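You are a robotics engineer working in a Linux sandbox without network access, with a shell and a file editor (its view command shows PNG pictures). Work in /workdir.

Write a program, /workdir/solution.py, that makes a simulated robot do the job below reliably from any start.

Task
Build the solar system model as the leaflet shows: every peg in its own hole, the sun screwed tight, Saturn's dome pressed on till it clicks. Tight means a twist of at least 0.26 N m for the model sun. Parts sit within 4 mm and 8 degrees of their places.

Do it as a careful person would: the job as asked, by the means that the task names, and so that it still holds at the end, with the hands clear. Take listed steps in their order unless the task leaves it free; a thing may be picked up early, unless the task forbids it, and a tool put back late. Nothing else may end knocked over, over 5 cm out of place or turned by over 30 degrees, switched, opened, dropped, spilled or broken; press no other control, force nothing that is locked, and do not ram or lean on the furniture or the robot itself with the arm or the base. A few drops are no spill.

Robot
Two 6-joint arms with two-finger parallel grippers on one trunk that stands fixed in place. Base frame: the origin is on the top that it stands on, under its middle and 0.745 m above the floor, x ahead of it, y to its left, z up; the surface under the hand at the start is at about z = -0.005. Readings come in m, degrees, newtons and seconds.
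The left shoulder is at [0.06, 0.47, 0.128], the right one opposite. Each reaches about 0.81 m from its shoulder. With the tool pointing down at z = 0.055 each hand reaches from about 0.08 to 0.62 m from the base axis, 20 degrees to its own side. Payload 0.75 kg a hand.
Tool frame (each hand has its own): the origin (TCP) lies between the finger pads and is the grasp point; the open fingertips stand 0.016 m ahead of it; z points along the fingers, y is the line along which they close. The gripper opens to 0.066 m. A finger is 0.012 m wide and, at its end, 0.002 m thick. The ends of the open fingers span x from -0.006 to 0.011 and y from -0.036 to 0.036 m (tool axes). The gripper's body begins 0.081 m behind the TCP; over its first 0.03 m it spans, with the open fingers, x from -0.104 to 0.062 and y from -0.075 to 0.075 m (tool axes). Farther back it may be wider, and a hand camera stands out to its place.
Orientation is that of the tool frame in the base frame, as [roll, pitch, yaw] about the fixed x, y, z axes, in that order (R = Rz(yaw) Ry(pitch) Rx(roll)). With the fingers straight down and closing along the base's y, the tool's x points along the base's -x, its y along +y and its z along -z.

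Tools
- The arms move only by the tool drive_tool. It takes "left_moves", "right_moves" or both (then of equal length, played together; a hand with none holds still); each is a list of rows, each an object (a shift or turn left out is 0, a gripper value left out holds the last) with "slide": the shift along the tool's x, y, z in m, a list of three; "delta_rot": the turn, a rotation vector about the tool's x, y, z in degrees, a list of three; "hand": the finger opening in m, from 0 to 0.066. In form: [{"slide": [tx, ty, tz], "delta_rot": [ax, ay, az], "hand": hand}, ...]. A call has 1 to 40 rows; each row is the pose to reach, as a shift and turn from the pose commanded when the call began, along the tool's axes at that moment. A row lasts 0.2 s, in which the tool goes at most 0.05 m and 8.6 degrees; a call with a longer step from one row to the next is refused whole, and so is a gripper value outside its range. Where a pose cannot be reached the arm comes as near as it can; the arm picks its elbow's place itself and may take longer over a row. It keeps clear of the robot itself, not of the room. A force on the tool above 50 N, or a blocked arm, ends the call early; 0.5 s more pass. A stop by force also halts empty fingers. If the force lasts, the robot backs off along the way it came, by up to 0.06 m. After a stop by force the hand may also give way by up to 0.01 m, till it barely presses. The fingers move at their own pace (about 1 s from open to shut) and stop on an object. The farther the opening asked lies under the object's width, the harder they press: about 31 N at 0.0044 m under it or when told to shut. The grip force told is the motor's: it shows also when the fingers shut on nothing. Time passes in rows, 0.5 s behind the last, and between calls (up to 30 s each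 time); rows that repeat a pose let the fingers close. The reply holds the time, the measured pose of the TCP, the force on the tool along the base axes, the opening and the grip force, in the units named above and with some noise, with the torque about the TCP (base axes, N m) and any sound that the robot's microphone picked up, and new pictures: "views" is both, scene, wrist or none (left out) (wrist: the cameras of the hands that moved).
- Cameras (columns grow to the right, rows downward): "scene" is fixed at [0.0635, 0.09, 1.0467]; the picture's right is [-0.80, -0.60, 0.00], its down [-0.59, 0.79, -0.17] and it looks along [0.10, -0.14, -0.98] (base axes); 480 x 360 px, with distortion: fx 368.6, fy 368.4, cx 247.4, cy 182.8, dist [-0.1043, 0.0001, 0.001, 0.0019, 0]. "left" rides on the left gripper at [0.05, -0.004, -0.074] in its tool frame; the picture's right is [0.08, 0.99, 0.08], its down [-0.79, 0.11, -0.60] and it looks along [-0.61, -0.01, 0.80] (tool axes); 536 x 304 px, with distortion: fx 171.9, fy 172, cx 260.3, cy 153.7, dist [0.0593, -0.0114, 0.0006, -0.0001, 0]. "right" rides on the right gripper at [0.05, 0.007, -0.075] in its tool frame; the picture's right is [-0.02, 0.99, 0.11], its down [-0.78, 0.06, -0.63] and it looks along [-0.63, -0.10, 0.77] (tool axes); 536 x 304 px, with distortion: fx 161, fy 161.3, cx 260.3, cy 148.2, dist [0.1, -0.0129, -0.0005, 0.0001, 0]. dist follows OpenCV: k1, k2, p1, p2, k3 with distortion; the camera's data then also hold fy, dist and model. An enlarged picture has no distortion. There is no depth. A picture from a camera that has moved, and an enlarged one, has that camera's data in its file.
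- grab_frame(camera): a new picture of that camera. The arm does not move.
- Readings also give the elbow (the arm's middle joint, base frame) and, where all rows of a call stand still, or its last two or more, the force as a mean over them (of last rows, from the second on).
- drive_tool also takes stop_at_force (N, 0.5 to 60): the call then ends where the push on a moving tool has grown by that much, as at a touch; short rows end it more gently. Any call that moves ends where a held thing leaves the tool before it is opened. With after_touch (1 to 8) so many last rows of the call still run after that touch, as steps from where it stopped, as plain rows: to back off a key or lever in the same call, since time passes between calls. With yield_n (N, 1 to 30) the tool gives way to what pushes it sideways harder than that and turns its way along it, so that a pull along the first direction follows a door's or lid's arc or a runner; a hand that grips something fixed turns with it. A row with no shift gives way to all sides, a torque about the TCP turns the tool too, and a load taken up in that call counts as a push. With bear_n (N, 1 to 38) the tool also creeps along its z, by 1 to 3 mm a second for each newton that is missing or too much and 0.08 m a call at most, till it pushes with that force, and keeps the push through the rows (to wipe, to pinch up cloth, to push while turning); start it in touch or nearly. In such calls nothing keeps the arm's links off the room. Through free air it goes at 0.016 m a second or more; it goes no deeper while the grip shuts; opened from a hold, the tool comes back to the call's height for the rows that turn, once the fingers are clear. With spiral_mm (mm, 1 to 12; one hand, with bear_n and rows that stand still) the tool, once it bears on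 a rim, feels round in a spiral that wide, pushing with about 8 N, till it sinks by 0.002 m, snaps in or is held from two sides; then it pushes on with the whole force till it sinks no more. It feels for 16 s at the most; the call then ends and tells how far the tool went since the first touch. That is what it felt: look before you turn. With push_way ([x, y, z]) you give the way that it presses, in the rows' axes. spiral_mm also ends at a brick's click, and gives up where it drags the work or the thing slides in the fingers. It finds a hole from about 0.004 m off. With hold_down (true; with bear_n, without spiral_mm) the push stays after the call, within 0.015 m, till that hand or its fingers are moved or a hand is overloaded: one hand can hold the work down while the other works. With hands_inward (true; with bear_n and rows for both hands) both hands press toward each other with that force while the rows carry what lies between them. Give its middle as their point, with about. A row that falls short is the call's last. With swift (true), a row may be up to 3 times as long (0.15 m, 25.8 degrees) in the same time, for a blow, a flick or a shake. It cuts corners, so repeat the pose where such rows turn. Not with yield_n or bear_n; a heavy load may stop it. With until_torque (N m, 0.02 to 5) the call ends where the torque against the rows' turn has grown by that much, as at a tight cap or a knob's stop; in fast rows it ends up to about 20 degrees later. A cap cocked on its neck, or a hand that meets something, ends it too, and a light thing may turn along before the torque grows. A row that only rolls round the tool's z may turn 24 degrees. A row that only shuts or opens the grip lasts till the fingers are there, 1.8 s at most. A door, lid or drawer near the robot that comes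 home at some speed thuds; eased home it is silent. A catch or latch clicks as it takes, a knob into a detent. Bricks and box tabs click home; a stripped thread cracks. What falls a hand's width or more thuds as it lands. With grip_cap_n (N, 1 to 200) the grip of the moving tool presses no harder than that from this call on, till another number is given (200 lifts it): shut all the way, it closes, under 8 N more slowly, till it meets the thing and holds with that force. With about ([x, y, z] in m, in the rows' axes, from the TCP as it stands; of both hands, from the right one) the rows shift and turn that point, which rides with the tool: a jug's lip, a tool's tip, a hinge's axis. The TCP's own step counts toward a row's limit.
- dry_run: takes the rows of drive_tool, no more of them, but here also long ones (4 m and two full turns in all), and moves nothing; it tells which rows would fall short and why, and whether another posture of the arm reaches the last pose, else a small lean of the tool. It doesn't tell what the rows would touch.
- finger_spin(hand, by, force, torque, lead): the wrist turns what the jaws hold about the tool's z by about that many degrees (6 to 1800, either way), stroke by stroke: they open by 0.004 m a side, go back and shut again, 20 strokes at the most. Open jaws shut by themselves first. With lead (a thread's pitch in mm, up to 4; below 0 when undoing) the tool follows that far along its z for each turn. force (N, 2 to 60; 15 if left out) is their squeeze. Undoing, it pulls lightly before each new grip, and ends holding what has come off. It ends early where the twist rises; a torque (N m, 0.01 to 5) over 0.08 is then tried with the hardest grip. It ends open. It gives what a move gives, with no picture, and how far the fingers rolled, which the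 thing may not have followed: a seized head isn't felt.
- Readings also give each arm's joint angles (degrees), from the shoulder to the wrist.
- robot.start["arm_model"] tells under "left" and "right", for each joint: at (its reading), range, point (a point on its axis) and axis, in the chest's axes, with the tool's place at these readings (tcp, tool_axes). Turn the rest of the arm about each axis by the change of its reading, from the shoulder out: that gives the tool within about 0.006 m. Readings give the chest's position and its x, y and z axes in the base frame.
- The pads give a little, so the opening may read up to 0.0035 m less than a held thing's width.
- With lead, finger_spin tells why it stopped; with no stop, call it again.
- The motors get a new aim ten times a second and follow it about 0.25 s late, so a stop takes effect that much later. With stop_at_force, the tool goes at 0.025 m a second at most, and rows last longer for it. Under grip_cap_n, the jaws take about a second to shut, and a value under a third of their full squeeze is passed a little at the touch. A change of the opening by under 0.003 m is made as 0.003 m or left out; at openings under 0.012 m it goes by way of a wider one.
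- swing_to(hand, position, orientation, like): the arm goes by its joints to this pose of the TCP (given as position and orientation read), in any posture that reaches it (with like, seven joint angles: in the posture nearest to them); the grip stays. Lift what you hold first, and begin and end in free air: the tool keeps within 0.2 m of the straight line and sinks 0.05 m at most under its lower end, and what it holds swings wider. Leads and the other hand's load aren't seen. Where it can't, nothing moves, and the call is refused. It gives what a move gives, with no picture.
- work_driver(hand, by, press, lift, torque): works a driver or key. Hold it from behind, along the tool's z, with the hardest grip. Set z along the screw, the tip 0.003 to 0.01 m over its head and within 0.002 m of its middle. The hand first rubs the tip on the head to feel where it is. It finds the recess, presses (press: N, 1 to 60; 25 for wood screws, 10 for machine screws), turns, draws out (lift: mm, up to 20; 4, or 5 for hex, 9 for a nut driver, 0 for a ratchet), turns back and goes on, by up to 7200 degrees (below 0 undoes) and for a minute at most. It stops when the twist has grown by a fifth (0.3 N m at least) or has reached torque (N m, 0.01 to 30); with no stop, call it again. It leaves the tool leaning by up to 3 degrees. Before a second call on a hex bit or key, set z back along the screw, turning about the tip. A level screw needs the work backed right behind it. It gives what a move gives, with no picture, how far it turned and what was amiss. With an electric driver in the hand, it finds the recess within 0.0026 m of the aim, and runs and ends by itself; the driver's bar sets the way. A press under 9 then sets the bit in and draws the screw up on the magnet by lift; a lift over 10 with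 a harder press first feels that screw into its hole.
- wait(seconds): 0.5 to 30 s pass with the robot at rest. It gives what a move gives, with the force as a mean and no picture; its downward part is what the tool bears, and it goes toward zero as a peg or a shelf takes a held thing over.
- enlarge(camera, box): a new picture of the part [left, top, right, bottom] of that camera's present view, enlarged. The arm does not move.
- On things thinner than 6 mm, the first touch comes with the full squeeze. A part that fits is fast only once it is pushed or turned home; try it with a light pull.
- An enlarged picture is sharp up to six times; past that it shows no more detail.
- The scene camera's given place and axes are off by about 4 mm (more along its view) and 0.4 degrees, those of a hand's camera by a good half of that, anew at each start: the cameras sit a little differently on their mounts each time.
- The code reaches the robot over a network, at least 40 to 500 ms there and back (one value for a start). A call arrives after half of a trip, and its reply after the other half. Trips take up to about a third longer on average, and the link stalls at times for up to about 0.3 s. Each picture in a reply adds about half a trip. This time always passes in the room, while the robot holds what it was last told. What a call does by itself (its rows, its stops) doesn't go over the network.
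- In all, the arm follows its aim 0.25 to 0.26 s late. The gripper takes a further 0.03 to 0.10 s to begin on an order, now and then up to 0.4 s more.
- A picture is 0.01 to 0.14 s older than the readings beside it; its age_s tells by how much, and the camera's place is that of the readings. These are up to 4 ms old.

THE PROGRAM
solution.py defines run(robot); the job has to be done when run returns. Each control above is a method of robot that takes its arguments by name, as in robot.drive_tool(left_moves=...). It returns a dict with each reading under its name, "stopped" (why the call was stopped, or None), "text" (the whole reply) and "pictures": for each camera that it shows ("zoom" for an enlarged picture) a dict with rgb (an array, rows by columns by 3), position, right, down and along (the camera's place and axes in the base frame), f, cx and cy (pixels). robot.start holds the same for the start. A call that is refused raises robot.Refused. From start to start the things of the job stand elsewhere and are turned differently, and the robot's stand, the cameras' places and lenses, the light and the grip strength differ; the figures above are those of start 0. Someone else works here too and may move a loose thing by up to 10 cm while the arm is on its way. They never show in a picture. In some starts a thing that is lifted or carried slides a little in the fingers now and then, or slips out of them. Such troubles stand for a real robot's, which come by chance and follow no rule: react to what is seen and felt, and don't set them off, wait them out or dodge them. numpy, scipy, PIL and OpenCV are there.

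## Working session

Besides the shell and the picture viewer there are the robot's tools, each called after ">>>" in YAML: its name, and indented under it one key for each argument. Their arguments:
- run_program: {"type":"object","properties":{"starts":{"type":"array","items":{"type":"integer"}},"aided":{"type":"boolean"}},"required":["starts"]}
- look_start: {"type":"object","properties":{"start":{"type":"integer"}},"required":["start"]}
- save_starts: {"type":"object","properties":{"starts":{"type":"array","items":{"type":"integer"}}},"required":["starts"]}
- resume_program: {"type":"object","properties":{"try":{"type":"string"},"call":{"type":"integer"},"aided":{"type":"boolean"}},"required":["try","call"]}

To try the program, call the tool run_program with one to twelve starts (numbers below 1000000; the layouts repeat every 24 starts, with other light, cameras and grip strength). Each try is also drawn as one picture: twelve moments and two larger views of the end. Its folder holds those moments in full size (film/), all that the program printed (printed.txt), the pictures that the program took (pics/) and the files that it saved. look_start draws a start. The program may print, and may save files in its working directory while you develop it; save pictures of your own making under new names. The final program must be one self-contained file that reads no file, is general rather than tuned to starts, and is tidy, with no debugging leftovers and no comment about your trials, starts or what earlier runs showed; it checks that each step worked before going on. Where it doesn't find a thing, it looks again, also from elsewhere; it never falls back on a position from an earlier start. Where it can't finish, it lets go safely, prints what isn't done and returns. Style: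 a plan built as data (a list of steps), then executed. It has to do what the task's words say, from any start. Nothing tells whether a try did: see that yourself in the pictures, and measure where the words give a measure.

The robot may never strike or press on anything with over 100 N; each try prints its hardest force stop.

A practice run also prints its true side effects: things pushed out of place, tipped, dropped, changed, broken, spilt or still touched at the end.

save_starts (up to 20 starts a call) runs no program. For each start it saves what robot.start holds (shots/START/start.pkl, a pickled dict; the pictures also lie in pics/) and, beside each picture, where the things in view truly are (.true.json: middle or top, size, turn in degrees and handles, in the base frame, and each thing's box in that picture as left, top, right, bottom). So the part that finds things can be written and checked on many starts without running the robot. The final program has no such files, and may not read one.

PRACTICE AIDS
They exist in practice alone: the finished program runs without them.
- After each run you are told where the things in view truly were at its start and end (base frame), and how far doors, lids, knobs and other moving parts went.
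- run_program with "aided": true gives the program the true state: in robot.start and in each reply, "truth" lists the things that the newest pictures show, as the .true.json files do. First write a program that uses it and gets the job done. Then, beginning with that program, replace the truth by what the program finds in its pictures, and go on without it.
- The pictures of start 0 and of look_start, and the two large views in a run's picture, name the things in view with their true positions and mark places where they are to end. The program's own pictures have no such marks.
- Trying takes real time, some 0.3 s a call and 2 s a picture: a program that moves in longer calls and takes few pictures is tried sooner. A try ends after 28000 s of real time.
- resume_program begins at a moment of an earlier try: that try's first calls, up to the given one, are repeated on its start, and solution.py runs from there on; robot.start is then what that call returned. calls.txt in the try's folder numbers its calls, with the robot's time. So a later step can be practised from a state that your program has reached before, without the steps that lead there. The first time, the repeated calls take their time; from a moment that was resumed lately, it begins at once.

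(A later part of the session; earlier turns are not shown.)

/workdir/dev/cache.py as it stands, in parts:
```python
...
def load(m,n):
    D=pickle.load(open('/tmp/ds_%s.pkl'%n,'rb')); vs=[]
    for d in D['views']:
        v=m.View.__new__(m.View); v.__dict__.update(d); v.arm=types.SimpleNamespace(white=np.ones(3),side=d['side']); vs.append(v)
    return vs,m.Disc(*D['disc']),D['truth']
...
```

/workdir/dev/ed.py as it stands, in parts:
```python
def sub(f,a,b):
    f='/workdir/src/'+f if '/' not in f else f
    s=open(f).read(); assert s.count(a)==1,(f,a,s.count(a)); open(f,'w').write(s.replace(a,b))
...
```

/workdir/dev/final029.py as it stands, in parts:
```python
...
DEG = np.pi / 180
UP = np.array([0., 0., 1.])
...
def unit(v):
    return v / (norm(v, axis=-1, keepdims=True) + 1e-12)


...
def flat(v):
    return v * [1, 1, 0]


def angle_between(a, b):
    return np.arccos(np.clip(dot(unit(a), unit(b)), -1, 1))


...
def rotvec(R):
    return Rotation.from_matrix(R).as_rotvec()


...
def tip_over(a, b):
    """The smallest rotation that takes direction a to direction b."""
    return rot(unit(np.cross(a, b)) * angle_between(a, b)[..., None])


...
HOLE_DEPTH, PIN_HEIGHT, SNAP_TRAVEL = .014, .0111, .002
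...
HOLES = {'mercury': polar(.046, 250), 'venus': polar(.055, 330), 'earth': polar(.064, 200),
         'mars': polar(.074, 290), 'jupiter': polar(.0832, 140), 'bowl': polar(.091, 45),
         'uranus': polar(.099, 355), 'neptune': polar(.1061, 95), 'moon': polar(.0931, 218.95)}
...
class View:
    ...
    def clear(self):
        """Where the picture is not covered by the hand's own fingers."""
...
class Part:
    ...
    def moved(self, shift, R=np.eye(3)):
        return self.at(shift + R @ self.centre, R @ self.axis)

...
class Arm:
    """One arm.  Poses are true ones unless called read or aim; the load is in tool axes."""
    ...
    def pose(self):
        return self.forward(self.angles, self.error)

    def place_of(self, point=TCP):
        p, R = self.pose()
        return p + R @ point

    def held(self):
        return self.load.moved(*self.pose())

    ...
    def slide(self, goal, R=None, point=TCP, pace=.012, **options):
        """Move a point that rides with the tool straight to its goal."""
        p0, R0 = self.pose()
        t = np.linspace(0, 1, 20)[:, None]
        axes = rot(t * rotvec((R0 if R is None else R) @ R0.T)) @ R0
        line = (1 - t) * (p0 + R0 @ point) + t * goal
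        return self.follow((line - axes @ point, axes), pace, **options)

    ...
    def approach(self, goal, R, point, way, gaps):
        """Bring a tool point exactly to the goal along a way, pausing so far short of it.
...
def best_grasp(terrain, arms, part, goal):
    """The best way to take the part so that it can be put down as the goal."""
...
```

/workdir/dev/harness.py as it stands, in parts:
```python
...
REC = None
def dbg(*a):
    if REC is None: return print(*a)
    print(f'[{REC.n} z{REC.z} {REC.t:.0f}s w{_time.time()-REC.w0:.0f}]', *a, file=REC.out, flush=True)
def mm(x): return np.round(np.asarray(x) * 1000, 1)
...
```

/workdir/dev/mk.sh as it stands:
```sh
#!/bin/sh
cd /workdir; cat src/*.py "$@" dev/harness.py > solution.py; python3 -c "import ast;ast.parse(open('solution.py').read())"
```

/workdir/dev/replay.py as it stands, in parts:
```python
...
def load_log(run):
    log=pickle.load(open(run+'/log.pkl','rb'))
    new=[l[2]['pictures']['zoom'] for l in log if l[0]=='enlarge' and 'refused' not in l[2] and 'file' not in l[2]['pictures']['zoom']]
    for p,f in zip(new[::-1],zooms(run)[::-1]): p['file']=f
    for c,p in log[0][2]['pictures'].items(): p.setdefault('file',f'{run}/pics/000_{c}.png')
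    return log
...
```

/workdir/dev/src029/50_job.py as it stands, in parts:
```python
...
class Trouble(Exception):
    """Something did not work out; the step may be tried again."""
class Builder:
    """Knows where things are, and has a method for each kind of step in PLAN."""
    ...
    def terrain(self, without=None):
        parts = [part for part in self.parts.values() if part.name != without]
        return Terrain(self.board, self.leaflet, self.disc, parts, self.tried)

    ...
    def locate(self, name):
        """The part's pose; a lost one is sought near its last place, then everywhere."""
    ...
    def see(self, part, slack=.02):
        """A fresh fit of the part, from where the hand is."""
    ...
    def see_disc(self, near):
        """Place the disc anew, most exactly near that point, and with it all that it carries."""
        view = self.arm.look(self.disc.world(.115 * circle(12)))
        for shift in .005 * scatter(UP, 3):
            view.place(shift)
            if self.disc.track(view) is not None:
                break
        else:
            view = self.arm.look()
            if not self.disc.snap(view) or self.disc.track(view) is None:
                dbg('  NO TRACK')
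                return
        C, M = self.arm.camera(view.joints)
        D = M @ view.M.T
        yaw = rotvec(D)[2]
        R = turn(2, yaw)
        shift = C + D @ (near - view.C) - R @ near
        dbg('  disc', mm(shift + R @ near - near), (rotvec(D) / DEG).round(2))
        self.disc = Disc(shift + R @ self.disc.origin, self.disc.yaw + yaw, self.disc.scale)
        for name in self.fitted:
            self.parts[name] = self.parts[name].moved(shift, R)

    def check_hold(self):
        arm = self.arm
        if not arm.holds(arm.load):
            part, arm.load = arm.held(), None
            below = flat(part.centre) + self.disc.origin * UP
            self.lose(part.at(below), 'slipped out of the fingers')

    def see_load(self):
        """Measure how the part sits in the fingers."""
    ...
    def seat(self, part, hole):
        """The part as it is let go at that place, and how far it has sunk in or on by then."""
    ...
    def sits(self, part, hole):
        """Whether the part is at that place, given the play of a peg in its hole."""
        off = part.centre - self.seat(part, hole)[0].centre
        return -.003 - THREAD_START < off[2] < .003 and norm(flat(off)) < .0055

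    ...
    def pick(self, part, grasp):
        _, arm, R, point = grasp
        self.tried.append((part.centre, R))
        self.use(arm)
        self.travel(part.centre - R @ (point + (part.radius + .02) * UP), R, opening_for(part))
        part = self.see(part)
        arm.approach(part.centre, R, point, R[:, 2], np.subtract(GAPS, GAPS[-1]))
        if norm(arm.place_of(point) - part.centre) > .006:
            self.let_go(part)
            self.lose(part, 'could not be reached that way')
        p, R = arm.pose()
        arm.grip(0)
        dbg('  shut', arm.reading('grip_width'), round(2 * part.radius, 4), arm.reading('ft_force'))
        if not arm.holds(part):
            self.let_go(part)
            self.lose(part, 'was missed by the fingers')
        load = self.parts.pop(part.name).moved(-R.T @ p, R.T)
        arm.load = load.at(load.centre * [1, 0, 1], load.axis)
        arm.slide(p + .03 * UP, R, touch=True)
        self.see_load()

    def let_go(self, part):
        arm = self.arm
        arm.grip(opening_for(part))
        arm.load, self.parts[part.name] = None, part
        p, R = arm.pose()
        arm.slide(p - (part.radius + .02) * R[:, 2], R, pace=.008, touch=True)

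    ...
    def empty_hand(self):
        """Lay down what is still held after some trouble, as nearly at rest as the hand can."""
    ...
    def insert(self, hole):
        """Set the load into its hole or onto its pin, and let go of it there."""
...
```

```bash
cd /workdir && PYTHONPATH=dev python3 - <<'E'
from ed import *
f='src/50_job.py'
sub(f,'''        """Place the disc anew, most exactly near that point, and with it all that it carries."""
''','''        """Place the disc anew, most exactly near that point, and with it all that it carries.

        Tells whether it was seen lying flat.
        """
''')
sub(f,'''                dbg('  NO TRACK')
                return
''','''                dbg('  NO TRACK')
                return False
''')
sub(f,'''        yaw = rotvec(D)[2]
''','''        if angle_between(D[:, 2], UP) > 1.5 * DEG:
            dbg('  TILTED', (rotvec(D) / DEG).round(2))
            return False
        yaw = rotvec(D)[2]
''')
sub(f,'''            self.parts[name] = self.parts[name].moved(shift, R)
''','''            self.parts[name] = self.parts[name].moved(shift, R)
        return True
''')
sub(f,'''        arm.slide(p + .03 * UP, R, touch=True)
        self.see_load()
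''','''        if any(self.sits(part, hole) for hole in HOLES):
            self.draw_out(part)
        else:
            arm.slide(p + .03 * UP, R, touch=True)
        self.see_load()

    def draw_out(self, part):
        """Lift the held peg straight out of the disc; if the disc comes along, set it back."""
        arm = self.arm
        foot, tip, R = arm.held().foot, arm.load.foot, arm.pose()[1]
        gaps = np.linspace(HOLE_DEPTH + .01, 0, 9)
        arm.approach(foot + gaps[0] * UP, R, tip, UP, gaps)
        self.check_hold()
        if not self.see_disc(foot):
            arm.approach(foot, R, tip, -UP, gaps)
            self.let_go(part)
            raise Trouble(f'the {part.name} was not seen to come out of its hole')
''')
E
cat > exp/draw.py <<'E'

_draw = Builder.draw_out
def _quick(b, part):
    arm = b.arm; p, R = arm.pose(); foot, tip = arm.held().foot, arm.load.foot
    arm.slide(p + .024 * UP, R, touch=True); dbg('    quick', mm(arm.place_of(tip) - foot))
    if not b.see_disc(foot):
        arm.approach(foot, R, tip, -UP, np.linspace(.024, 0, 9)); b.let_go(part); raise Trouble('JAM')
def _shuffle(b, name):
    b.done.remove(('fit', name))
    for k, hole in enumerate(['moon', 'uranus', 'jupiter', 'mars', 'neptune', 'moon', 'bowl', 'earth', 'uranus', 'moon', 'jupiter', 'neptune', name]):
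        Builder.draw_out = _quick if k % 3 == 1 else _draw
        try:
            b.empty_hand(); part = b.locate(name); goal = b.seat(part, hole)[0]
            g = best_grasp(b.terrain(name), b.arms, part, goal)
            dbg('DRAW', 'quick' if k % 3 == 1 else 'slow', g.arm.side, round(g.cost, 1), 'r', mm(norm(flat(part.centre - b.disc.origin))))
            b.pick(part, g); b.tried.clear(); b.insert(hole); b.see_disc(goal.foot)
            goal, sunk = b.seat(part, hole); part = b.see(goal); part.axis = unit(part.centre - goal.foot - sunk / 2 * UP)
        except Trouble as t: dbg('TROUBLE', t)
    b.done.append(('fit', name))
Builder.shuffle = _shuffle
PLAN = [('survey', 'table'), ('fit', 'venus'), ('shuffle', 'venus')]
E
sh dev/mk.sh exp/draw.py; echo ok
```

```text
ok
```

>>> run_program:
  starts: [147,123,142,101,1,152]
  aided: true

```text
start 147: the program ran to its end; ended at 823 s after 726 calls; force stops 0; side effects: none; picture: runs/030_start147/film.png
truly, at the start (base frame, m): model mercury middle [0.132, -0.216, 0.024], turned 24.0 degrees; model venus middle [0.335, 0.247, 0.026], turned 163.0 degrees; model earth middle [0.207, -0.244, 0.033], turned -151.0 degrees; model mars middle [0.435, 0.049, 0.031], turned 152.0 degrees; model jupiter middle [0.322, 0.067, 0.04], turned 2.0 degrees; saturn bowl middle [0.298, -0.28, 0.034], turned -57.0 degrees; model uranus middle [0.165, 0.129, 0.029], turned -46.0 degrees; model neptune middle [0.44, 0.132, 0.035], turned -73.0 degrees; model moon middle [0.221, 0.184, 0.029], turned -62.0 degrees; saturn ring middle [0.291, -0.358, 0.018], turned -106.0 degrees; model sun middle [0.37, -0.298, 0.034], turned -138.0 degrees; saturn dome middle [0.375, -0.365, 0.028], turned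 -11.0 degrees; orbit disc middle [0.317, -0.094, 0.02], turned -95.0 degrees; cream work board middle [0.317, -0.094, 0.011], turned -95.0 degrees; solar system leaflet middle [0.572, -0.126, 0.131], turned -94.0 degrees; pink t-shirt middle [0.31, -0.57, 0.03], its own corners (two of the hem, then the upper outer ends) [[0.308, -0.649, -0.001], [0.305, -0.577, -0.001], [0.412, -0.529, -0.001], [0.229, -0.619, -0.001]], the middle of its top edge [0.339, -0.488, 0.003], 20% lying open
truly, at the end (base frame, m): model mercury middle [0.132, -0.216, 0.024], turned 24.0 degrees; model venus middle [0.294, -0.134, 0.037], turned 46.0 degrees; model earth middle [0.207, -0.244, 0.033], turned -151.0 degrees; model mars middle [0.435, 0.049, 0.031], turned 152.0 degrees; model jupiter middle [0.381, 0.054, 0.019], turned 62.0 degrees; saturn bowl middle [0.298, -0.28, 0.034], turned -57.0 degrees; model uranus middle [0.165, 0.129, 0.029], turned -46.0 degrees; model neptune middle [0.44, 0.132, 0.035], turned -73.0 degrees; model moon middle [0.222, 0.185, 0.029], turned -62.0 degrees; saturn ring middle [0.291, -0.358, 0.018], turned -106.0 degrees; model sun middle [0.37, -0.297, 0.034], turned -138.0 degrees; saturn dome middle [0.375, -0.365, 0.028], turned -11.0 degrees; pink t-shirt middle [0.31, -0.57, 0.03], its own corners (two of the hem, then the upper outer ends) [[0.308, -0.649, -0.001], [0.305, -0.577, -0.001], [0.412, -0.529, -0.001], [0.229, -0.619, -0.001]], the middle of its top edge [0.339, -0.488, 0.003], 20% lying open; orbit disc middle [0.325, -0.089, 0.02], turned -95.0 degrees; cream work board middle [0.318, -0.094, 0.011], turned -95.0 degrees; jacket middle [-0.062, 0.721, 0.32], turned 0.0 degrees
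The model is built.

start 123: the program ran to its end; ended at 972 s after 721 calls; force stops 0; side effects: none; picture: runs/030_start123/film.png
truly, at the start (base frame, m): model venus middle [0.335, 0.247, 0.026], turned 163.0 degrees; model earth middle [0.207, -0.244, 0.033], turned -151.0 degrees; model mars middle [0.435, 0.049, 0.031], turned 152.0 degrees; model jupiter middle [0.322, 0.067, 0.04], turned 2.0 degrees; saturn bowl middle [0.298, -0.28, 0.034], turned -57.0 degrees; model uranus middle [0.165, 0.129, 0.029], turned -46.0 degrees; model neptune middle [0.44, 0.132, 0.035], turned -73.0 degrees; model moon middle [0.221, 0.184, 0.029], turned -62.0 degrees; saturn ring middle [0.291, -0.358, 0.018], turned -106.0 degrees; model sun middle [0.37, -0.298, 0.034], turned -138.0 degrees; saturn dome middle [0.375, -0.365, 0.028], turned -11.0 degrees; orbit disc middle [0.317, -0.094, 0.02], turned -95.0 degrees; cream work board middle [0.317, -0.094, 0.011], turned -95.0 degrees; pink t-shirt middle [0.31, -0.57, 0.03], its own corners (two of the hem, then the upper outer ends) [[0.308, -0.649, -0.001], [0.305, -0.577, -0.001], [0.412, -0.529, -0.001], [0.229, -0.619, -0.001]], the middle of its top edge [0.339, -0.488, 0.003], 20% lying open; solar system leaflet middle [0.572, -0.126, 0.131], turned -94.0 degrees
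truly, at the end (base frame, m): model venus middle [0.289, -0.136, 0.037], turned 69.0 degrees; model earth middle [0.207, -0.244, 0.033], turned -151.0 degrees; model mars middle [0.435, 0.049, 0.031], turned 152.0 degrees; model jupiter middle [0.323, 0.067, 0.04], turned 2.0 degrees; saturn bowl middle [0.298, -0.28, 0.034], turned -57.0 degrees; model uranus middle [0.165, 0.129, 0.029], turned -46.0 degrees; model neptune middle [0.44, 0.132, 0.035], turned -73.0 degrees; model moon middle [0.222, 0.185, 0.029], turned -62.0 degrees; saturn ring middle [0.291, -0.358, 0.018], turned -106.0 degrees; model sun middle [0.37, -0.297, 0.034], turned -138.0 degrees; saturn dome middle [0.375, -0.365, 0.028], turned -11.0 degrees; pink t-shirt middle [0.31, -0.57, 0.03], its own corners (two of the hem, then the upper outer ends) [[0.308, -0.649, -0.001], [0.305, -0.577, -0.001], [0.412, -0.529, -0.001], [0.229, -0.619, -0.001]], the middle of its top edge [0.339, -0.488, 0.003], 20% lying open; orbit disc middle [0.32, -0.091, 0.02], turned -94.0 degrees; cream work board middle [0.318, -0.094, 0.011], turned -95.0 degrees
The model is built.

start 142: the program ran to its end; ended at 816 s after 736 calls; force stops 0; side effects: none; picture: runs/030_start142/film.png
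truly, at the start (base frame, m): model mercury middle [0.251, 0.273, 0.027], turned -38.0 degrees; model venus middle [0.296, 0.26, 0.029], turned 169.0 degrees; model earth middle [0.158, -0.073, 0.024], turned -112.0 degrees; model mars middle [0.211, -0.215, 0.028], turned -84.0 degrees; model jupiter middle [0.42, 0.211, 0.037], turned -167.0 degrees; saturn bowl middle [0.319, -0.218, 0.031], turned -71.0 degrees; model uranus middle [0.145, 0.058, 0.026], turned 74.0 degrees; model neptune middle [0.317, 0.21, 0.032], turned 35.0 degrees; model moon middle [0.153, 0.233, 0.026], turned -15.0 degrees; saturn ring middle [0.326, -0.295, 0.015], turned 103.0 degrees; model sun middle [0.408, -0.231, 0.031], turned -118.0 degrees; saturn dome middle [0.408, -0.288, 0.025], turned -85.0 degrees; orbit disc middle [0.308, -0.034, 0.016], turned -85.0 degrees; cream work board middle [0.308, -0.034, 0.008], turned -85.0 degrees; solar system leaflet middle [0.56, -0.016, 0.128], turned -86.0 degrees; pink t-shirt middle [0.38, -0.504, 0.027], its own corners (two of the hem, then the upper outer ends) [[0.392, -0.582, -0.003], [0.377, -0.511, -0.004], [0.474, -0.446, -0.004], [0.308, -0.565, -0.004]], the middle of its top edge [0.395, -0.419, 0.0], 20% lying open
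truly, at the end (base frame, m): model mercury middle [0.251, 0.273, 0.027], turned -38.0 degrees; model venus middle [0.287, -0.082, 0.034], turned 127.0 degrees; model earth middle [0.158, -0.073, 0.024], turned -112.0 degrees; model mars middle [0.211, -0.215, 0.028], turned -84.0 degrees; model jupiter middle [0.42, 0.211, 0.037], turned -167.0 degrees; saturn bowl middle [0.319, -0.218, 0.031], turned -71.0 degrees; model uranus middle [0.145, 0.058, 0.026], turned 74.0 degrees; model neptune middle [0.317, 0.211, 0.032], turned 35.0 degrees; model moon middle [0.153, 0.233, 0.026], turned -15.0 degrees; saturn ring middle [0.326, -0.295, 0.015], turned 103.0 degrees; model sun middle [0.409, -0.231, 0.031], turned -118.0 degrees; saturn dome middle [0.408, -0.288, 0.025], turned -85.0 degrees; pink t-shirt middle [0.38, -0.504, 0.027], its own corners (two of the hem, then the upper outer ends) [[0.392, -0.582, -0.003], [0.377, -0.511, -0.004], [0.474, -0.446, -0.004], [0.308, -0.565, -0.004]], the middle of its top edge [0.395, -0.419, 0.0], 20% lying open
The model is built.

start 101: the program ran to its end; ended at 836 s after 712 calls; force stops 0; side effects: none; picture: runs/030_start101/film.png
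truly, at the start (base frame, m): model mercury middle [0.157, 0.224, 0.025], turned 104.0 degrees; model venus middle [0.364, 0.097, 0.028], turned -59.0 degrees; model earth middle [0.112, -0.091, 0.023], turned -23.0 degrees; model mars middle [0.42, 0.269, 0.021], turned 179.0 degrees; model jupiter middle [0.266, -0.245, 0.035], turned -36.0 degrees; saturn bowl middle [0.241, 0.225, 0.029], turned 50.0 degrees; model uranus middle [0.375, 0.238, 0.031], turned -172.0 degrees; model neptune middle [0.14, 0.153, 0.03], turned 124.0 degrees; model moon middle [0.221, -0.278, 0.025], turned -168.0 degrees; saturn ring middle [0.269, -0.321, 0.014], turned -85.0 degrees; model sun middle [0.376, -0.244, 0.022], turned -74.0 degrees; saturn dome middle [0.348, -0.318, 0.024], turned -88.0 degrees; orbit disc middle [0.266, -0.067, 0.016], turned -88.0 degrees; solar system leaflet middle [0.528, -0.101, 0.128], turned -88.0 degrees; cream work board middle [0.266, -0.067, 0.007], turned -88.0 degrees
truly, at the end (base frame, m): model mercury middle [0.158, 0.224, 0.025], turned 104.0 degrees; model venus middle [0.243, -0.112, 0.032], turned 130.0 degrees; model earth middle [0.112, -0.091, 0.023], turned -23.0 degrees; model mars middle [0.42, 0.269, 0.021], turned 179.0 degrees; model jupiter middle [0.266, -0.245, 0.035], turned -36.0 degrees; saturn bowl middle [0.241, 0.226, 0.029], turned 50.0 degrees; model uranus middle [0.375, 0.238, 0.031], turned -172.0 degrees; model neptune middle [0.141, 0.154, 0.03], turned 124.0 degrees; model moon middle [0.221, -0.278, 0.025], turned -168.0 degrees; saturn ring middle [0.269, -0.32, 0.014], turned -85.0 degrees; model sun middle [0.375, -0.243, 0.022], turned -78.0 degrees; saturn dome middle [0.348, -0.318, 0.024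], turned -88.0 degrees; pink t-shirt middle [0.31, -0.541, 0.027], its own corners (two of the hem, then the upper outer ends) [[0.317, -0.62, -0.004], [0.306, -0.548, -0.004], [0.407, -0.489, -0.004], [0.235, -0.598, -0.004]], the middle of its top edge [0.33, -0.456, 0.0], 20% lying open; orbit disc middle [0.267, -0.066, 0.016], turned -88.0 degrees; solar system leaflet middle [0.528, -0.101, 0.128], turned -88.0 degrees
The model is built.

start 1: the program ran to its end; ended at 875 s after 772 calls; force stops 0; side effects: none; picture: runs/030_start1/film.png
truly, at the start (base frame, m): model mercury middle [0.134, -0.288, 0.016], turned -13.0 degrees; model venus middle [0.435, 0.228, -0.001], turned 86.0 degrees; model earth middle [0.108, -0.087, 0.019], turned -102.0 degrees; model mars middle [0.317, 0.333, 0.017], turned -170.0 degrees; model jupiter middle [0.238, 0.276, 0.031], turned 153.0 degrees; saturn bowl middle [0.354, -0.188, 0.025], turned 124.0 degrees; model uranus middle [0.104, 0.006, 0.021], turned -32.0 degrees; model neptune middle [0.3, 0.194, 0.026], turned 148.0 degrees; model moon middle [0.184, 0.272, 0.021], turned 129.0 degrees; saturn ring middle [0.32, -0.261, 0.01], turned 110.0 degrees; model sun middle [0.424, -0.179, 0.018], turned 90.0 degrees; saturn dome middle [0.398, -0.253, 0.02], turned -85.0 degrees; orbit disc middle [0.301, -0.012, 0.012], turned -85.0 degrees; cream work board middle [0.301, -0.012, 0.004], turned -85.0 degrees; solar system leaflet middle [0.565, -0.04, 0.124], turned -84.0 degrees; pink t-shirt middle [0.376, -0.482, 0.023], its own corners (two of the hem, then the upper outer ends) [[0.388, -0.56, -0.007], [0.373, -0.489, -0.007], [0.47, -0.423, -0.007], [0.305, -0.544, -0.007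]], the middle of its top edge [0.391, -0.396, -0.003], 20% lying open
truly, at the end (base frame, m): model mercury middle [0.134, -0.288, 0.016], turned -13.0 degrees; model venus middle [0.282, -0.06, 0.028], turned 70.0 degrees; model earth middle [0.108, -0.087, 0.019], turned -102.0 degrees; model mars middle [0.317, 0.333, 0.017], turned -170.0 degrees; model jupiter middle [0.238, 0.276, 0.031], turned 153.0 degrees; saturn bowl middle [0.354, -0.188, 0.025], turned 124.0 degrees; model uranus middle [0.104, 0.006, 0.021], turned -32.0 degrees; model neptune middle [0.3, 0.194, 0.026], turned 148.0 degrees; model moon middle [0.184, 0.272, 0.021], turned 129.0 degrees; saturn ring middle [0.32, -0.261, 0.01], turned 110.0 degrees; model sun middle [0.424, -0.18, 0.018], turned 92.0 degrees; saturn dome middle [0.398, -0.253, 0.02], turned -85.0 degrees; pink t-shirt middle [0.376, -0.482, 0.023], its own corners (two of the hem, then the upper outer ends) [[0.388, -0.56, -0.007], [0.373, -0.489, -0.007], [0.47, -0.423, -0.007], [0.305, -0.544, -0.007]], the middle of its top edge [0.391, -0.396, -0.003], 20% lying open
The model is built.

start 152: the program ran to its end; ended at 1178 s after 759 calls; force stops 0; side effects: none; picture: runs/030_start152/film.png
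truly, at the start (base frame, m): model mercury middle [0.25, -0.221, 0.024], turned 60.0 degrees; model venus middle [0.349, 0.282, 0.027], turned -171.0 degrees; model earth middle [0.185, -0.146, 0.022], turned 3.0 degrees; model mars middle [0.382, 0.319, 0.02], turned -159.0 degrees; model jupiter middle [0.484, -0.23, 0.034], turned -167.0 degrees; saturn bowl middle [0.341, 0.115, 0.028], turned -2.0 degrees; model uranus middle [0.157, 0.094, 0.024], turned 116.0 degrees; model neptune middle [0.435, 0.309, 0.023], turned -161.0 degrees; model moon middle [0.252, 0.237, 0.023], turned -27.0 degrees; saturn ring middle [0.353, -0.29, 0.012], turned -95.0 degrees; model sun middle [0.412, -0.221, 0.028], turned -47.0 degrees; saturn dome middle [0.434, -0.28, 0.022], turned -83.0 degrees; orbit disc middle [0.327, -0.032, 0.014], turned -83.0 degrees; cream work board middle [0.327, -0.032, 0.006], turned -83.0 degrees; solar system leaflet middle [0.6, -0.016, 0.126], turned -84.0 degrees; pink t-shirt middle [0.414, -0.5, 0.025], its own corners (two of the hem, then the upper outer ends) [[0.428, -0.578, -0.005], [0.411, -0.508, -0.006], [0.506, -0.44, -0.006], [0.344, -0.564, -0.006]], the middle of its top edge [0.427, -0.414, -0.002], 20% lying open
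truly, at the end (base frame, m): model mercury middle [0.251, -0.221, 0.024], turned 60.0 degrees; model venus middle [0.31, -0.08, 0.031], turned 63.0 degrees; model earth middle [0.185, -0.146, 0.022], turned 3.0 degrees; model mars middle [0.382, 0.319, 0.02], turned -159.0 degrees; model jupiter middle [0.485, -0.23, 0.034], turned -167.0 degrees; saturn bowl middle [0.341, 0.115, 0.028], turned -2.0 degrees; model uranus middle [0.157, 0.094, 0.024], turned 116.0 degrees; model neptune middle [0.435, 0.309, 0.023], turned -161.0 degrees; model moon middle [0.252, 0.238, 0.023], turned -27.0 degrees; saturn ring middle [0.354, -0.29, 0.012], turned -95.0 degrees; model sun middle [0.413, -0.221, 0.028], turned -47.0 degrees; saturn dome middle [0.435, -0.28, 0.022], turned -83.0 degrees; pink t-shirt middle [0.414, -0.5, 0.025], its own corners (two of the hem, then the upper outer ends) [[0.428, -0.578, -0.005], [0.411, -0.508, -0.006], [0.506, -0.44, -0.006], [0.344, -0.564, -0.006]], the middle of its top edge [0.427, -0.414, -0.002], 20% lying open
The model is built.
```

```bash
cd /workdir && export OMP_NUM_THREADS=1 && for r in runs/030_*; do echo $r $(grep -c "DRAW slow" $r/dbg.txt) $(grep -c "DRAW quick" $r/dbg.txt); grep "TROUBLE\|TILTED\|NO TRACK\|>>" $r/dbg.txt | cut -c1-150; done; grep -h "  quick" runs/030_*/dbg.txt | cut -d']' -f2- | tr -d '\n'; echo; python3 - <<'E'
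import sys; sys.path.insert(0,'dev')
from replay import *
log=load_log('runs/030_start147'); last=None
for i,(n,kw,r) in enumerate(log):
    for t in r.get('truth') or []:
        if 'jupiter' in t['name']:
            p=np.array(t['middle'])
            if last is None or np.linalg.norm(p-last[1])>.002: print(last and last[0],i,r['time_s'],p,r.get('left_position'),r.get('right_position'))
            last=(i,p)
E
```

```text
runs/030_start1 9 4
runs/030_start101 9 4
runs/030_start123 9 4
runs/030_start142 9 4
runs/030_start147 9 4
[565 z232 623s w842]    >> drive_tool stopped in row 3 (right hand): it sank and bears again, or is held from two sides; the commanded pose is now the
[613 z241 684s w914]    >> drive_tool None | heard: thud
runs/030_start152 9 4
[751 z266 1164s w1443]    >> drive_tool stopped in row 3 (right hand): it sank and bears again, or is held from two sides; the commanded pose is now t
     quick [ 1.   2.2 21.6]     quick [ 0.8 -0.9 23.3]     quick [-0.6  0.3 20.9]     quick [ 0.8 -0.5 19.8]     quick [ 0.8 -0.5 21.3]     quick [ 0.5  0.2 24.6]     quick [-1.1  0.2 24. ]     quick [-0.3  2.  18.7]     quick [ 0.5  0.9 22.2]     quick [ 1.4  0.8 24.4]     quick [ 0.7  0.6 25.4]     quick [ 0.9  0.2 17.5]     quick [ 0.1 -0.5 20.6]     quick [-1.1 -2.6 17.8]     quick [ 1.2  2.7 21.9]     quick [-1.1  2.  14.4]     quick [ 0.2  0.5 21.6]     quick [ 1.3  0.8 24.4]     quick [ 3.   2.6 25.1]     quick [ 1.7 -1.1 15.7]     quick [ 1.   0.2 23. ]     quick [ 0.5 -0.6 20. ]     quick [ 0.2  0.4 23.2]     quick [ 0.1 -0.9 20.7]Traceback (most recent call last):
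  File "<stdin>", line 7, in <module>
KeyError: 'middle'
```

```bash
cd /workdir && cp dev/final029.py solution.py && export OMP_NUM_THREADS=1 && python3 - <<'E'
import sys; sys.path.insert(0,'dev')
from replay import *
log=load_log('runs/030_start147'); last=None
print(log[0][2]['truth'][0])
for i,(n,kw,r) in enumerate(log):
    for t in r.get('truth') or []:
        if 'jupiter' in t['name']:
            key=[k for k in t if isinstance(t[k],list) and len(t[k])==3][0]
            p=np.array(t[key])
            if last is None or np.linalg.norm(p-last[1])>.002: print(last and last[0],i,r.get('time_s'),p)
            last=(i,p)
for i in range(606,618):
    r=log[i][2]; print(i,log[i][0],r.get('left_position'),r.get('left_orientation'),r.get('right_position'),r.get('right_orientation'),r.get('left_ft_force'),r.get('right_ft_force'))
E
awk -F'[[ ]' '$2>=596 && $2<=632' runs/030_start147/dbg.txt | cut -c1-170
```

```text
{'name': 'model mercury', 'centre': [0.132, -0.216, 0.024], 'size': [0.016, 0.016, 0.052], 'yaw': 24.0, 'tilt': 0, 'foot_top_z': [-0.002, 0.05]}
None 0 0.0 [0.322 0.067 0.04 ]
612 613 684.4 [0.358 0.049 0.028]
613 614 685.8 [0.381 0.053 0.019]
606 drive_tool [0.2731, 0.445, 0.2248] [-175.5, -0.9, -177.4] [0.2668, -0.0163, 0.0628] [175.5, 6.5, 164.2] [1.3, -0.3, -0.2] [-1.6, -2.6, -0.7]
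607 drive_tool [0.2731, 0.445, 0.2248] [-175.5, -0.9, -177.4] [0.2667, -0.0163, 0.0632] [175.6, 6.5, 164.2] [-0.2, -0.7, 0.4] [-2.4, -7.3, -0.6]
608 drive_tool [0.2731, 0.445, 0.2248] [-175.5, -0.9, -177.4] [0.2618, -0.0163, 0.09] [175.7, 6.4, 164.6] [1.4, -0.2, -0.4] [0.0, 0.8, -3.7]
609 enlarge None None None None None None
610 enlarge None None None None None None
611 drive_tool [0.2731, 0.445, 0.2248] [-175.5, -0.9, -177.4] [0.2619, -0.0141, 0.0994] [175.8, 6.3, 164.9] [1.9, 0.1, 0.5] [-0.3, 1.1, -2.7]
612 drive_tool [0.2731, 0.445, 0.2248] [-175.5, -0.9, -177.4] [0.2787, -0.4468, 0.2249] [176.9, 1.3, 179.1] [1.7, 0.1, -0.2] [3.8, 0.8, 2.1]
613 drive_tool [0.2606, 0.0072, 0.1099] [-175.7, 21.5, 139.3] [0.2783, -0.4469, 0.2252] [176.9, 1.3, 179.1] [-2.0, 5.4, 1.0] [3.7, 0.4, 1.6]
614 drive_tool [0.2631, 0.0079, 0.0893] [-175.7, 21.3, 139.4] [0.2783, -0.4469, 0.2252] [176.9, 1.3, 179.1] [0.2, -1.1, 3.1] [3.7, -0.2, 1.0]
615 enlarge None None None None None None
616 drive_tool [0.2685, 0.0054, 0.0783] [-176.2, 21.4, 139.2] [0.2783, -0.4469, 0.2252] [176.9, 1.3, 179.1] [-1.9, 5.1, 0.2] [3.6, 0.2, 2.1]
617 drive_tool [0.2699, 0.0016, 0.0761] [-175.9, 22.2, 139.0] [0.2783, -0.4469, 0.2252] [176.9, 1.3, 179.1] [-2.4, 5.0, -0.4] [4.4, 0.4, 1.6]
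[596 z239 658s w886]   load [ 1.2 -0.   6.5] moved [ 0.  -0.4  0.2] foot [ 0.1 -0.5  0.2] match 0.81 0.02
[598 z239 662s w889]     down 18.0 [ 0.5 -1.5 -2.3] [1.8, 4.5, 0.9] [1 1 0 0 0 1]
[599 z239 663s w890]     down 13.0 [1.  0.5 1.9] [2.2, 2.5, 1.7] [1 1 0 0 0 1]
[600 z239 664s w891]     down 8.0 [ 0.1 -0.8 -1.4] [2.4, 3.3, 0.5] [1 1 0 0 0 1]
[601 z239 665s w892]     down 3.0 [0.8 1.2 3.5] [0.9, 1.0, 1.6] [1 1 0 0 0 1]
[602 z239 666s w893]     down -2.0 [-0.2 -0.  -0.6] [1.4, 2.0, 0.4] [1 1 0 0 0 1]
[603 z239 667s w894]     down -6.0 [-0.3  0.1 -0.5] [2.3, 2.7, 1.2] [1 1 0 0 0 1]
[604 z239 668s w896]     down -10.0 [-0.1  0.3  2.1] [1.2, 2.0, 2.2] [1 1 0 0 0 1]
[605 z239 669s w898]     down -14.0 [-0.3  0.4  0.9] [3.2, 6.4, 6.3] [1 1 0 0 0 1]
[605 z239 669s w898]   in 0 [ -0.3   0.4 -13.1] of 13.7 [3.2, 6.4, 6.3]
[609 z240 673s w904]   disc [-0.4  0.  -0. ] [-0.01  0.05  0.07]
[610 z241 673s w905]   see venus [-0.2  0.4  0.1] foot [-0.2  0.7  0.1] tilt 0.3 match 0.73
[610 z241 673s w906] DRAW quick left 2.3 r 91.9
[610 z241 673s w906]   travel [ 280. -450.  220.] (array([101.9, 220. ]), 40, 31) cost 0.102
[612 z241 680s w911]   travel [261.1  -2.4  91.3] (array([224.6, 111.5]), 40, 29) cost 0.111
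[613 z241 684s w914]    >> drive_tool None | heard: thud
[615 z242 686s w917]   see venus [ 0.1  0.1 -0.1] foot [ 0.2  0.2 -0.1] tilt 0.7 match 0.81
[617 z242 689s w919]     down 15.0 [ 0.9 -1.2  0.7] [-2.4, 5.0, -0.4] [1 0 1 0 0 1]
[618 z242 690s w920]     down 10.0 [-0.3 -0.4 -0. ] [-2.3, 3.5, 0.7] [1 0 1 0 0 1]
[619 z242 691s w920]     down 5.0 [-0.  -0.6  1. ] [-2.0, 5.0, 0.0] [1 0 1 0 0 1]
[620 z242 692s w921]     down 0.0 [ 0.5  0.6 -0.4] [-2.5, 5.3, -0.1] [1 0 1 0 0 1]
[621 z242 694s w922]   shut 0.02 0.0214 [-2.8, 5.8, 0.5]
[622 z242 695s w925]     quick [ 1.7 -1.1 15.7]
[623 z243 695s w926]   disc [ 1.8 -0.6  0.2] [-0.    0.05 -0.15]
[624 z244 695s w927]   load [1.2 0.3 7.3] moved [-0.5  0.3 -0.4] foot [-0.5 -0.3 -0.4] match 0.77 0.02
[624 z244 695s w927]   carry cost 1.4
[624 z244 695s w928]   travel [380.8 -29.5 108.3] (array([101.3, 108.3]), 40, 30) cost 0.101
[627 z245 700s w932]   disc [-0.  -0.   0.1] [ 0.01  0.02 -0.09]
[628 z246 700s w934]   load [1.4 0.  8. ] moved [ 0.2 -0.3  0.7] foot [ 0.2 -0.4  0.6] match 0.78 0.02
[630 z246 704s w937]     down 18.0 [0.7 0.7 1.1] [2.8, -2.5, 0.9] [1 1 0 0 0 1]
[631 z246 705s w938]     down 13.0 [-1.  -0.7  0.4] [1.9, -2.3, 1.4] [1 1 0 0 0 1]
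[632 z246 706s w939]     down 8.0 [ 1.5 -1.3  3.3] [1.1, -1.5, 2.5] [1 1 0 0 0 1]
```

```bash
cd /workdir && cat > exp/draw2.py <<'E'

_draw, _app, _sd = Builder.draw_out, Arm.approach, Builder.see_disc
def _wedge(b, part):
    def app(arm, goal, R, point, way, gaps):
        Arm.approach = _app
        out = unit(flat(part.centre - b.disc.origin))
        R2 = tip_over(UP, UP + .16 * out) @ R
        _app(arm, goal, R2, point, way, gaps)
    Arm.approach = app
    _draw(b, part)
def _false(b, part):
    def sd(b, near): Builder.see_disc = _sd; return False
    Builder.see_disc = sd
    _draw(b, part)
def _shuffle(b, name):
    b.done.remove(('fit', name))
    for k, (hole, how) in enumerate([('moon', _draw), ('uranus', _wedge), ('jupiter', _draw), ('mars', _false), ('neptune', _wedge), ('moon', _draw), ('bowl', _wedge), (name, _draw)]):
        Builder.draw_out = how
        try:
            b.empty_hand(); part = b.locate(name); goal = b.seat(part, hole)[0]
            g = best_grasp(b.terrain(name), b.arms, part, goal)
            dbg('DRAW', how.__name__, g.arm.side, round(g.cost, 1), 'r', mm(norm(flat(part.centre - b.disc.origin))), REC.truth['disc']['centre'], REC.truth['disc']['yaw'], REC.truth[name]['centre'])
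            b.pick(part, g); b.tried.clear(); b.insert(hole); b.see_disc(goal.foot)
            goal, sunk = b.seat(part, hole); part = b.see(goal); part.axis = unit(part.centre - goal.foot - sunk / 2 * UP)
        except Trouble as t: dbg('TROUBLE', t)
    b.done.append(('fit', name))
Builder.shuffle = _shuffle
PLAN = [('survey', 'table'), ('fit', 'venus'), ('shuffle', 'venus')]
E
sh dev/mk.sh exp/draw2.py; echo ok
```

```text
ok
```

>>> run_program:
  starts: [147,142,101,152]
  aided: true

```text
start 147: the program ran to its end; ended at 542 s after 484 calls; force stops 0; side effects: none; picture: runs/031_start147/film.png
truly, at the start (base frame, m): model mercury middle [0.132, -0.216, 0.024], turned 24.0 degrees; model venus middle [0.335, 0.247, 0.026], turned 163.0 degrees; model earth middle [0.207, -0.244, 0.033], turned -151.0 degrees; model mars middle [0.435, 0.049, 0.031], turned 152.0 degrees; model jupiter middle [0.322, 0.067, 0.04], turned 2.0 degrees; saturn bowl middle [0.298, -0.28, 0.034], turned -57.0 degrees; model uranus middle [0.165, 0.129, 0.029], turned -46.0 degrees; model neptune middle [0.44, 0.132, 0.035], turned -73.0 degrees; model moon middle [0.221, 0.184, 0.029], turned -62.0 degrees; saturn ring middle [0.291, -0.358, 0.018], turned -106.0 degrees; model sun middle [0.37, -0.298, 0.034], turned -138.0 degrees; saturn dome middle [0.375, -0.365, 0.028], turned -11.0 degrees; orbit disc middle [0.317, -0.094, 0.02], turned -95.0 degrees; cream work board middle [0.317, -0.094, 0.011], turned -95.0 degrees; solar system leaflet middle [0.572, -0.126, 0.131], turned -94.0 degrees; pink t-shirt middle [0.31, -0.57, 0.03], its own corners (two of the hem, then the upper outer ends) [[0.308, -0.649, -0.001], [0.305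, -0.577, -0.001], [0.412, -0.529, -0.001], [0.229, -0.619, -0.001]], the middle of its top edge [0.339, -0.488, 0.003], 20% lying open
truly, at the end (base frame, m): model mercury middle [0.132, -0.216, 0.024], turned 24.0 degrees; model venus middle [0.287, 0.019, 0.031], turned -96.0 degrees; model earth middle [0.207, -0.244, 0.033], turned -151.0 degrees; model mars middle [0.435, 0.049, 0.031], turned 152.0 degrees; model jupiter middle [0.323, 0.067, 0.04], turned 2.0 degrees; saturn bowl middle [0.298, -0.28, 0.034], turned -57.0 degrees; model uranus middle [0.165, 0.129, 0.029], turned -46.0 degrees; model neptune middle [0.439, 0.132, 0.035], turned -73.0 degrees; model moon middle [0.221, 0.185, 0.029], turned -62.0 degrees; saturn ring middle [0.291, -0.358, 0.018], turned -106.0 degrees; model sun middle [0.37, -0.297, 0.034], turned -138.0 degrees; saturn dome middle [0.375, -0.365, 0.028], turned -11.0 degrees; pink t-shirt middle [0.31, -0.57, 0.03], its own corners (two of the hem, then the upper outer ends) [[0.308, -0.649, -0.001], [0.305, -0.577, -0.001], [0.412, -0.529, -0.001], [0.229, -0.619, -0.001]], the middle of its top edge [0.339, -0.488, 0.003], 20% lying open; orbit disc middle [0.3, -0.087, 0.02], turned -96.0 degrees; cream work board middle [0.317, -0.094, 0.011], turned -95.0 degrees; jacket middle [-0.062, 0.721, 0.32], turned 0.0 degrees
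The model is built.

start 142: the program ran to its end; ended at 570 s after 515 calls; force stops 0; side effects: none; picture: runs/031_start142/film.png
truly, at the start (base frame, m): model mercury middle [0.251, 0.273, 0.027], turned -38.0 degrees; model venus middle [0.296, 0.26, 0.029], turned 169.0 degrees; model earth middle [0.158, -0.073, 0.024], turned -112.0 degrees; model mars middle [0.211, -0.215, 0.028], turned -84.0 degrees; model jupiter middle [0.42, 0.211, 0.037], turned -167.0 degrees; saturn bowl middle [0.319, -0.218, 0.031], turned -71.0 degrees; model uranus middle [0.145, 0.058, 0.026], turned 74.0 degrees; model neptune middle [0.317, 0.21, 0.032], turned 35.0 degrees; model moon middle [0.153, 0.233, 0.026], turned -15.0 degrees; saturn ring middle [0.326, -0.295, 0.015], turned 103.0 degrees; model sun middle [0.408, -0.231, 0.031], turned -118.0 degrees; saturn dome middle [0.408, -0.288, 0.025], turned -85.0 degrees; orbit disc middle [0.308, -0.034, 0.016], turned -85.0 degrees; cream work board middle [0.308, -0.034, 0.008], turned -85.0 degrees; solar system leaflet middle [0.56, -0.016, 0.128], turned -86.0 degrees; pink t-shirt middle [0.38, -0.504, 0.027], its own corners (two of the hem, then the upper outer ends) [[0.392, -0.582, -0.003], [0.377, -0.511, -0.004], [0.474, -0.446, -0.004], [0.308, -0.565, -0.004]], the middle of its top edge [0.395, -0.419, 0.0], 20% lying open
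truly, at the end (base frame, m): model mercury middle [0.251, 0.273, 0.027], turned -38.0 degrees; model venus middle [0.279, -0.074, 0.034], turned 160.0 degrees; model earth middle [0.158, -0.073, 0.024], turned -112.0 degrees; model mars middle [0.211, -0.215, 0.028], turned -84.0 degrees; model jupiter middle [0.42, 0.211, 0.037], turned -167.0 degrees; saturn bowl middle [0.319, -0.218, 0.031], turned -71.0 degrees; model uranus middle [0.145, 0.058, 0.026], turned 74.0 degrees; model neptune middle [0.317, 0.211, 0.032], turned 35.0 degrees; model moon middle [0.153, 0.233, 0.026], turned -15.0 degrees; saturn ring middle [0.326, -0.295, 0.015], turned 103.0 degrees; model sun middle [0.408, -0.231, 0.031], turned -118.0 degrees; saturn dome middle [0.408, -0.288, 0.025], turned -85.0 degrees; pink t-shirt middle [0.38, -0.504, 0.027], its own corners (two of the hem, then the upper outer ends) [[0.392, -0.582, -0.003], [0.377, -0.511, -0.004], [0.474, -0.446, -0.004], [0.308, -0.565, -0.004]], the middle of its top edge [0.395, -0.419, 0.0], 20% lying open
The model is built.

start 101: the program ran to its end; ended at 553 s after 485 calls; force stops 0; side effects: none; picture: runs/031_start101/film.png
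truly, at the start (base frame, m): model mercury middle [0.157, 0.224, 0.025], turned 104.0 degrees; model venus middle [0.364, 0.097, 0.028], turned -59.0 degrees; model earth middle [0.112, -0.091, 0.023], turned -23.0 degrees; model mars middle [0.42, 0.269, 0.021], turned 179.0 degrees; model jupiter middle [0.266, -0.245, 0.035], turned -36.0 degrees; saturn bowl middle [0.241, 0.225, 0.029], turned 50.0 degrees; model uranus middle [0.375, 0.238, 0.031], turned -172.0 degrees; model neptune middle [0.14, 0.153, 0.03], turned 124.0 degrees; model moon middle [0.221, -0.278, 0.025], turned -168.0 degrees; saturn ring middle [0.269, -0.321, 0.014], turned -85.0 degrees; model sun middle [0.376, -0.244, 0.022], turned -74.0 degrees; saturn dome middle [0.348, -0.318, 0.024], turned -88.0 degrees; orbit disc middle [0.266, -0.067, 0.016], turned -88.0 degrees; solar system leaflet middle [0.528, -0.101, 0.128], turned -88.0 degrees; cream work board middle [0.266, -0.067, 0.007], turned -88.0 degrees
truly, at the end (base frame, m): model mercury middle [0.157, 0.224, 0.025], turned 104.0 degrees; model venus middle [0.21, 0.006, 0.027], turned 60.0 degrees; model earth middle [0.112, -0.091, 0.023], turned -23.0 degrees; model mars middle [0.42, 0.269, 0.021], turned 179.0 degrees; model jupiter middle [0.266, -0.245, 0.035], turned -36.0 degrees; saturn bowl middle [0.241, 0.226, 0.029], turned 50.0 degrees; model uranus middle [0.373, 0.237, 0.031], turned -172.0 degrees; model neptune middle [0.14, 0.154, 0.03], turned 124.0 degrees; model moon middle [0.221, -0.278, 0.025], turned -168.0 degrees; saturn ring middle [0.268, -0.32, 0.014], turned -85.0 degrees; model sun middle [0.371, -0.24, 0.022], turned -103.0 degrees; saturn dome middle [0.348, -0.318, 0.024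], turned -88.0 degrees; pink t-shirt middle [0.31, -0.541, 0.027], its own corners (two of the hem, then the upper outer ends) [[0.317, -0.62, -0.004], [0.306, -0.548, -0.004], [0.407, -0.489, -0.004], [0.235, -0.598, -0.004]], the middle of its top edge [0.33, -0.456, 0.0], 20% lying open; solar system leaflet middle [0.528, -0.101, 0.128], turned -88.0 degrees; orbit disc middle [0.246, -0.057, 0.016], turned -88.0 degrees
The model is built.

start 152: the program ran to its end; ended at 766 s after 506 calls; force stops 0; side effects: none; picture: runs/031_start152/film.png
truly, at the start (base frame, m): model mercury middle [0.25, -0.221, 0.024], turned 60.0 degrees; model venus middle [0.349, 0.282, 0.027], turned -171.0 degrees; model earth middle [0.185, -0.146, 0.022], turned 3.0 degrees; model mars middle [0.382, 0.319, 0.02], turned -159.0 degrees; model jupiter middle [0.484, -0.23, 0.034], turned -167.0 degrees; saturn bowl middle [0.341, 0.115, 0.028], turned -2.0 degrees; model uranus middle [0.157, 0.094, 0.024], turned 116.0 degrees; model neptune middle [0.435, 0.309, 0.023], turned -161.0 degrees; model moon middle [0.252, 0.237, 0.023], turned -27.0 degrees; saturn ring middle [0.353, -0.29, 0.012], turned -95.0 degrees; model sun middle [0.412, -0.221, 0.028], turned -47.0 degrees; saturn dome middle [0.434, -0.28, 0.022], turned -83.0 degrees; orbit disc middle [0.327, -0.032, 0.014], turned -83.0 degrees; cream work board middle [0.327, -0.032, 0.006], turned -83.0 degrees; solar system leaflet middle [0.6, -0.016, 0.126], turned -84.0 degrees; pink t-shirt middle [0.414, -0.5, 0.025], its own corners (two of the hem, then the upper outer ends) [[0.428, -0.578, -0.005], [0.411, -0.508, -0.006], [0.506, -0.44, -0.006], [0.344, -0.564,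 -0.006]], the middle of its top edge [0.427, -0.414, -0.002], 20% lying open
truly, at the end (base frame, m): model mercury middle [0.251, -0.221, 0.024], turned 60.0 degrees; model venus middle [0.3, -0.068, 0.031], turned 2.0 degrees; model earth middle [0.185, -0.146, 0.022], turned 3.0 degrees; model mars middle [0.382, 0.319, 0.02], turned -159.0 degrees; model jupiter middle [0.485, -0.23, 0.034], turned -167.0 degrees; saturn bowl middle [0.341, 0.115, 0.028], turned -2.0 degrees; model uranus middle [0.157, 0.094, 0.024], turned 116.0 degrees; model neptune middle [0.435, 0.309, 0.023], turned -161.0 degrees; model moon middle [0.252, 0.237, 0.023], turned -27.0 degrees; saturn ring middle [0.354, -0.29, 0.012], turned -95.0 degrees; model sun middle [0.413, -0.221, 0.028], turned -47.0 degrees; saturn dome middle [0.435, -0.28, 0.022], turned -83.0 degrees; pink t-shirt middle [0.414, -0.5, 0.025], its own corners (two of the hem, then the upper outer ends) [[0.428, -0.578, -0.005], [0.411, -0.508, -0.006], [0.506, -0.44, -0.006], [0.344, -0.564, -0.006]], the middle of its top edge [0.427, -0.414, -0.002], 20% lying open
The model is built.
```

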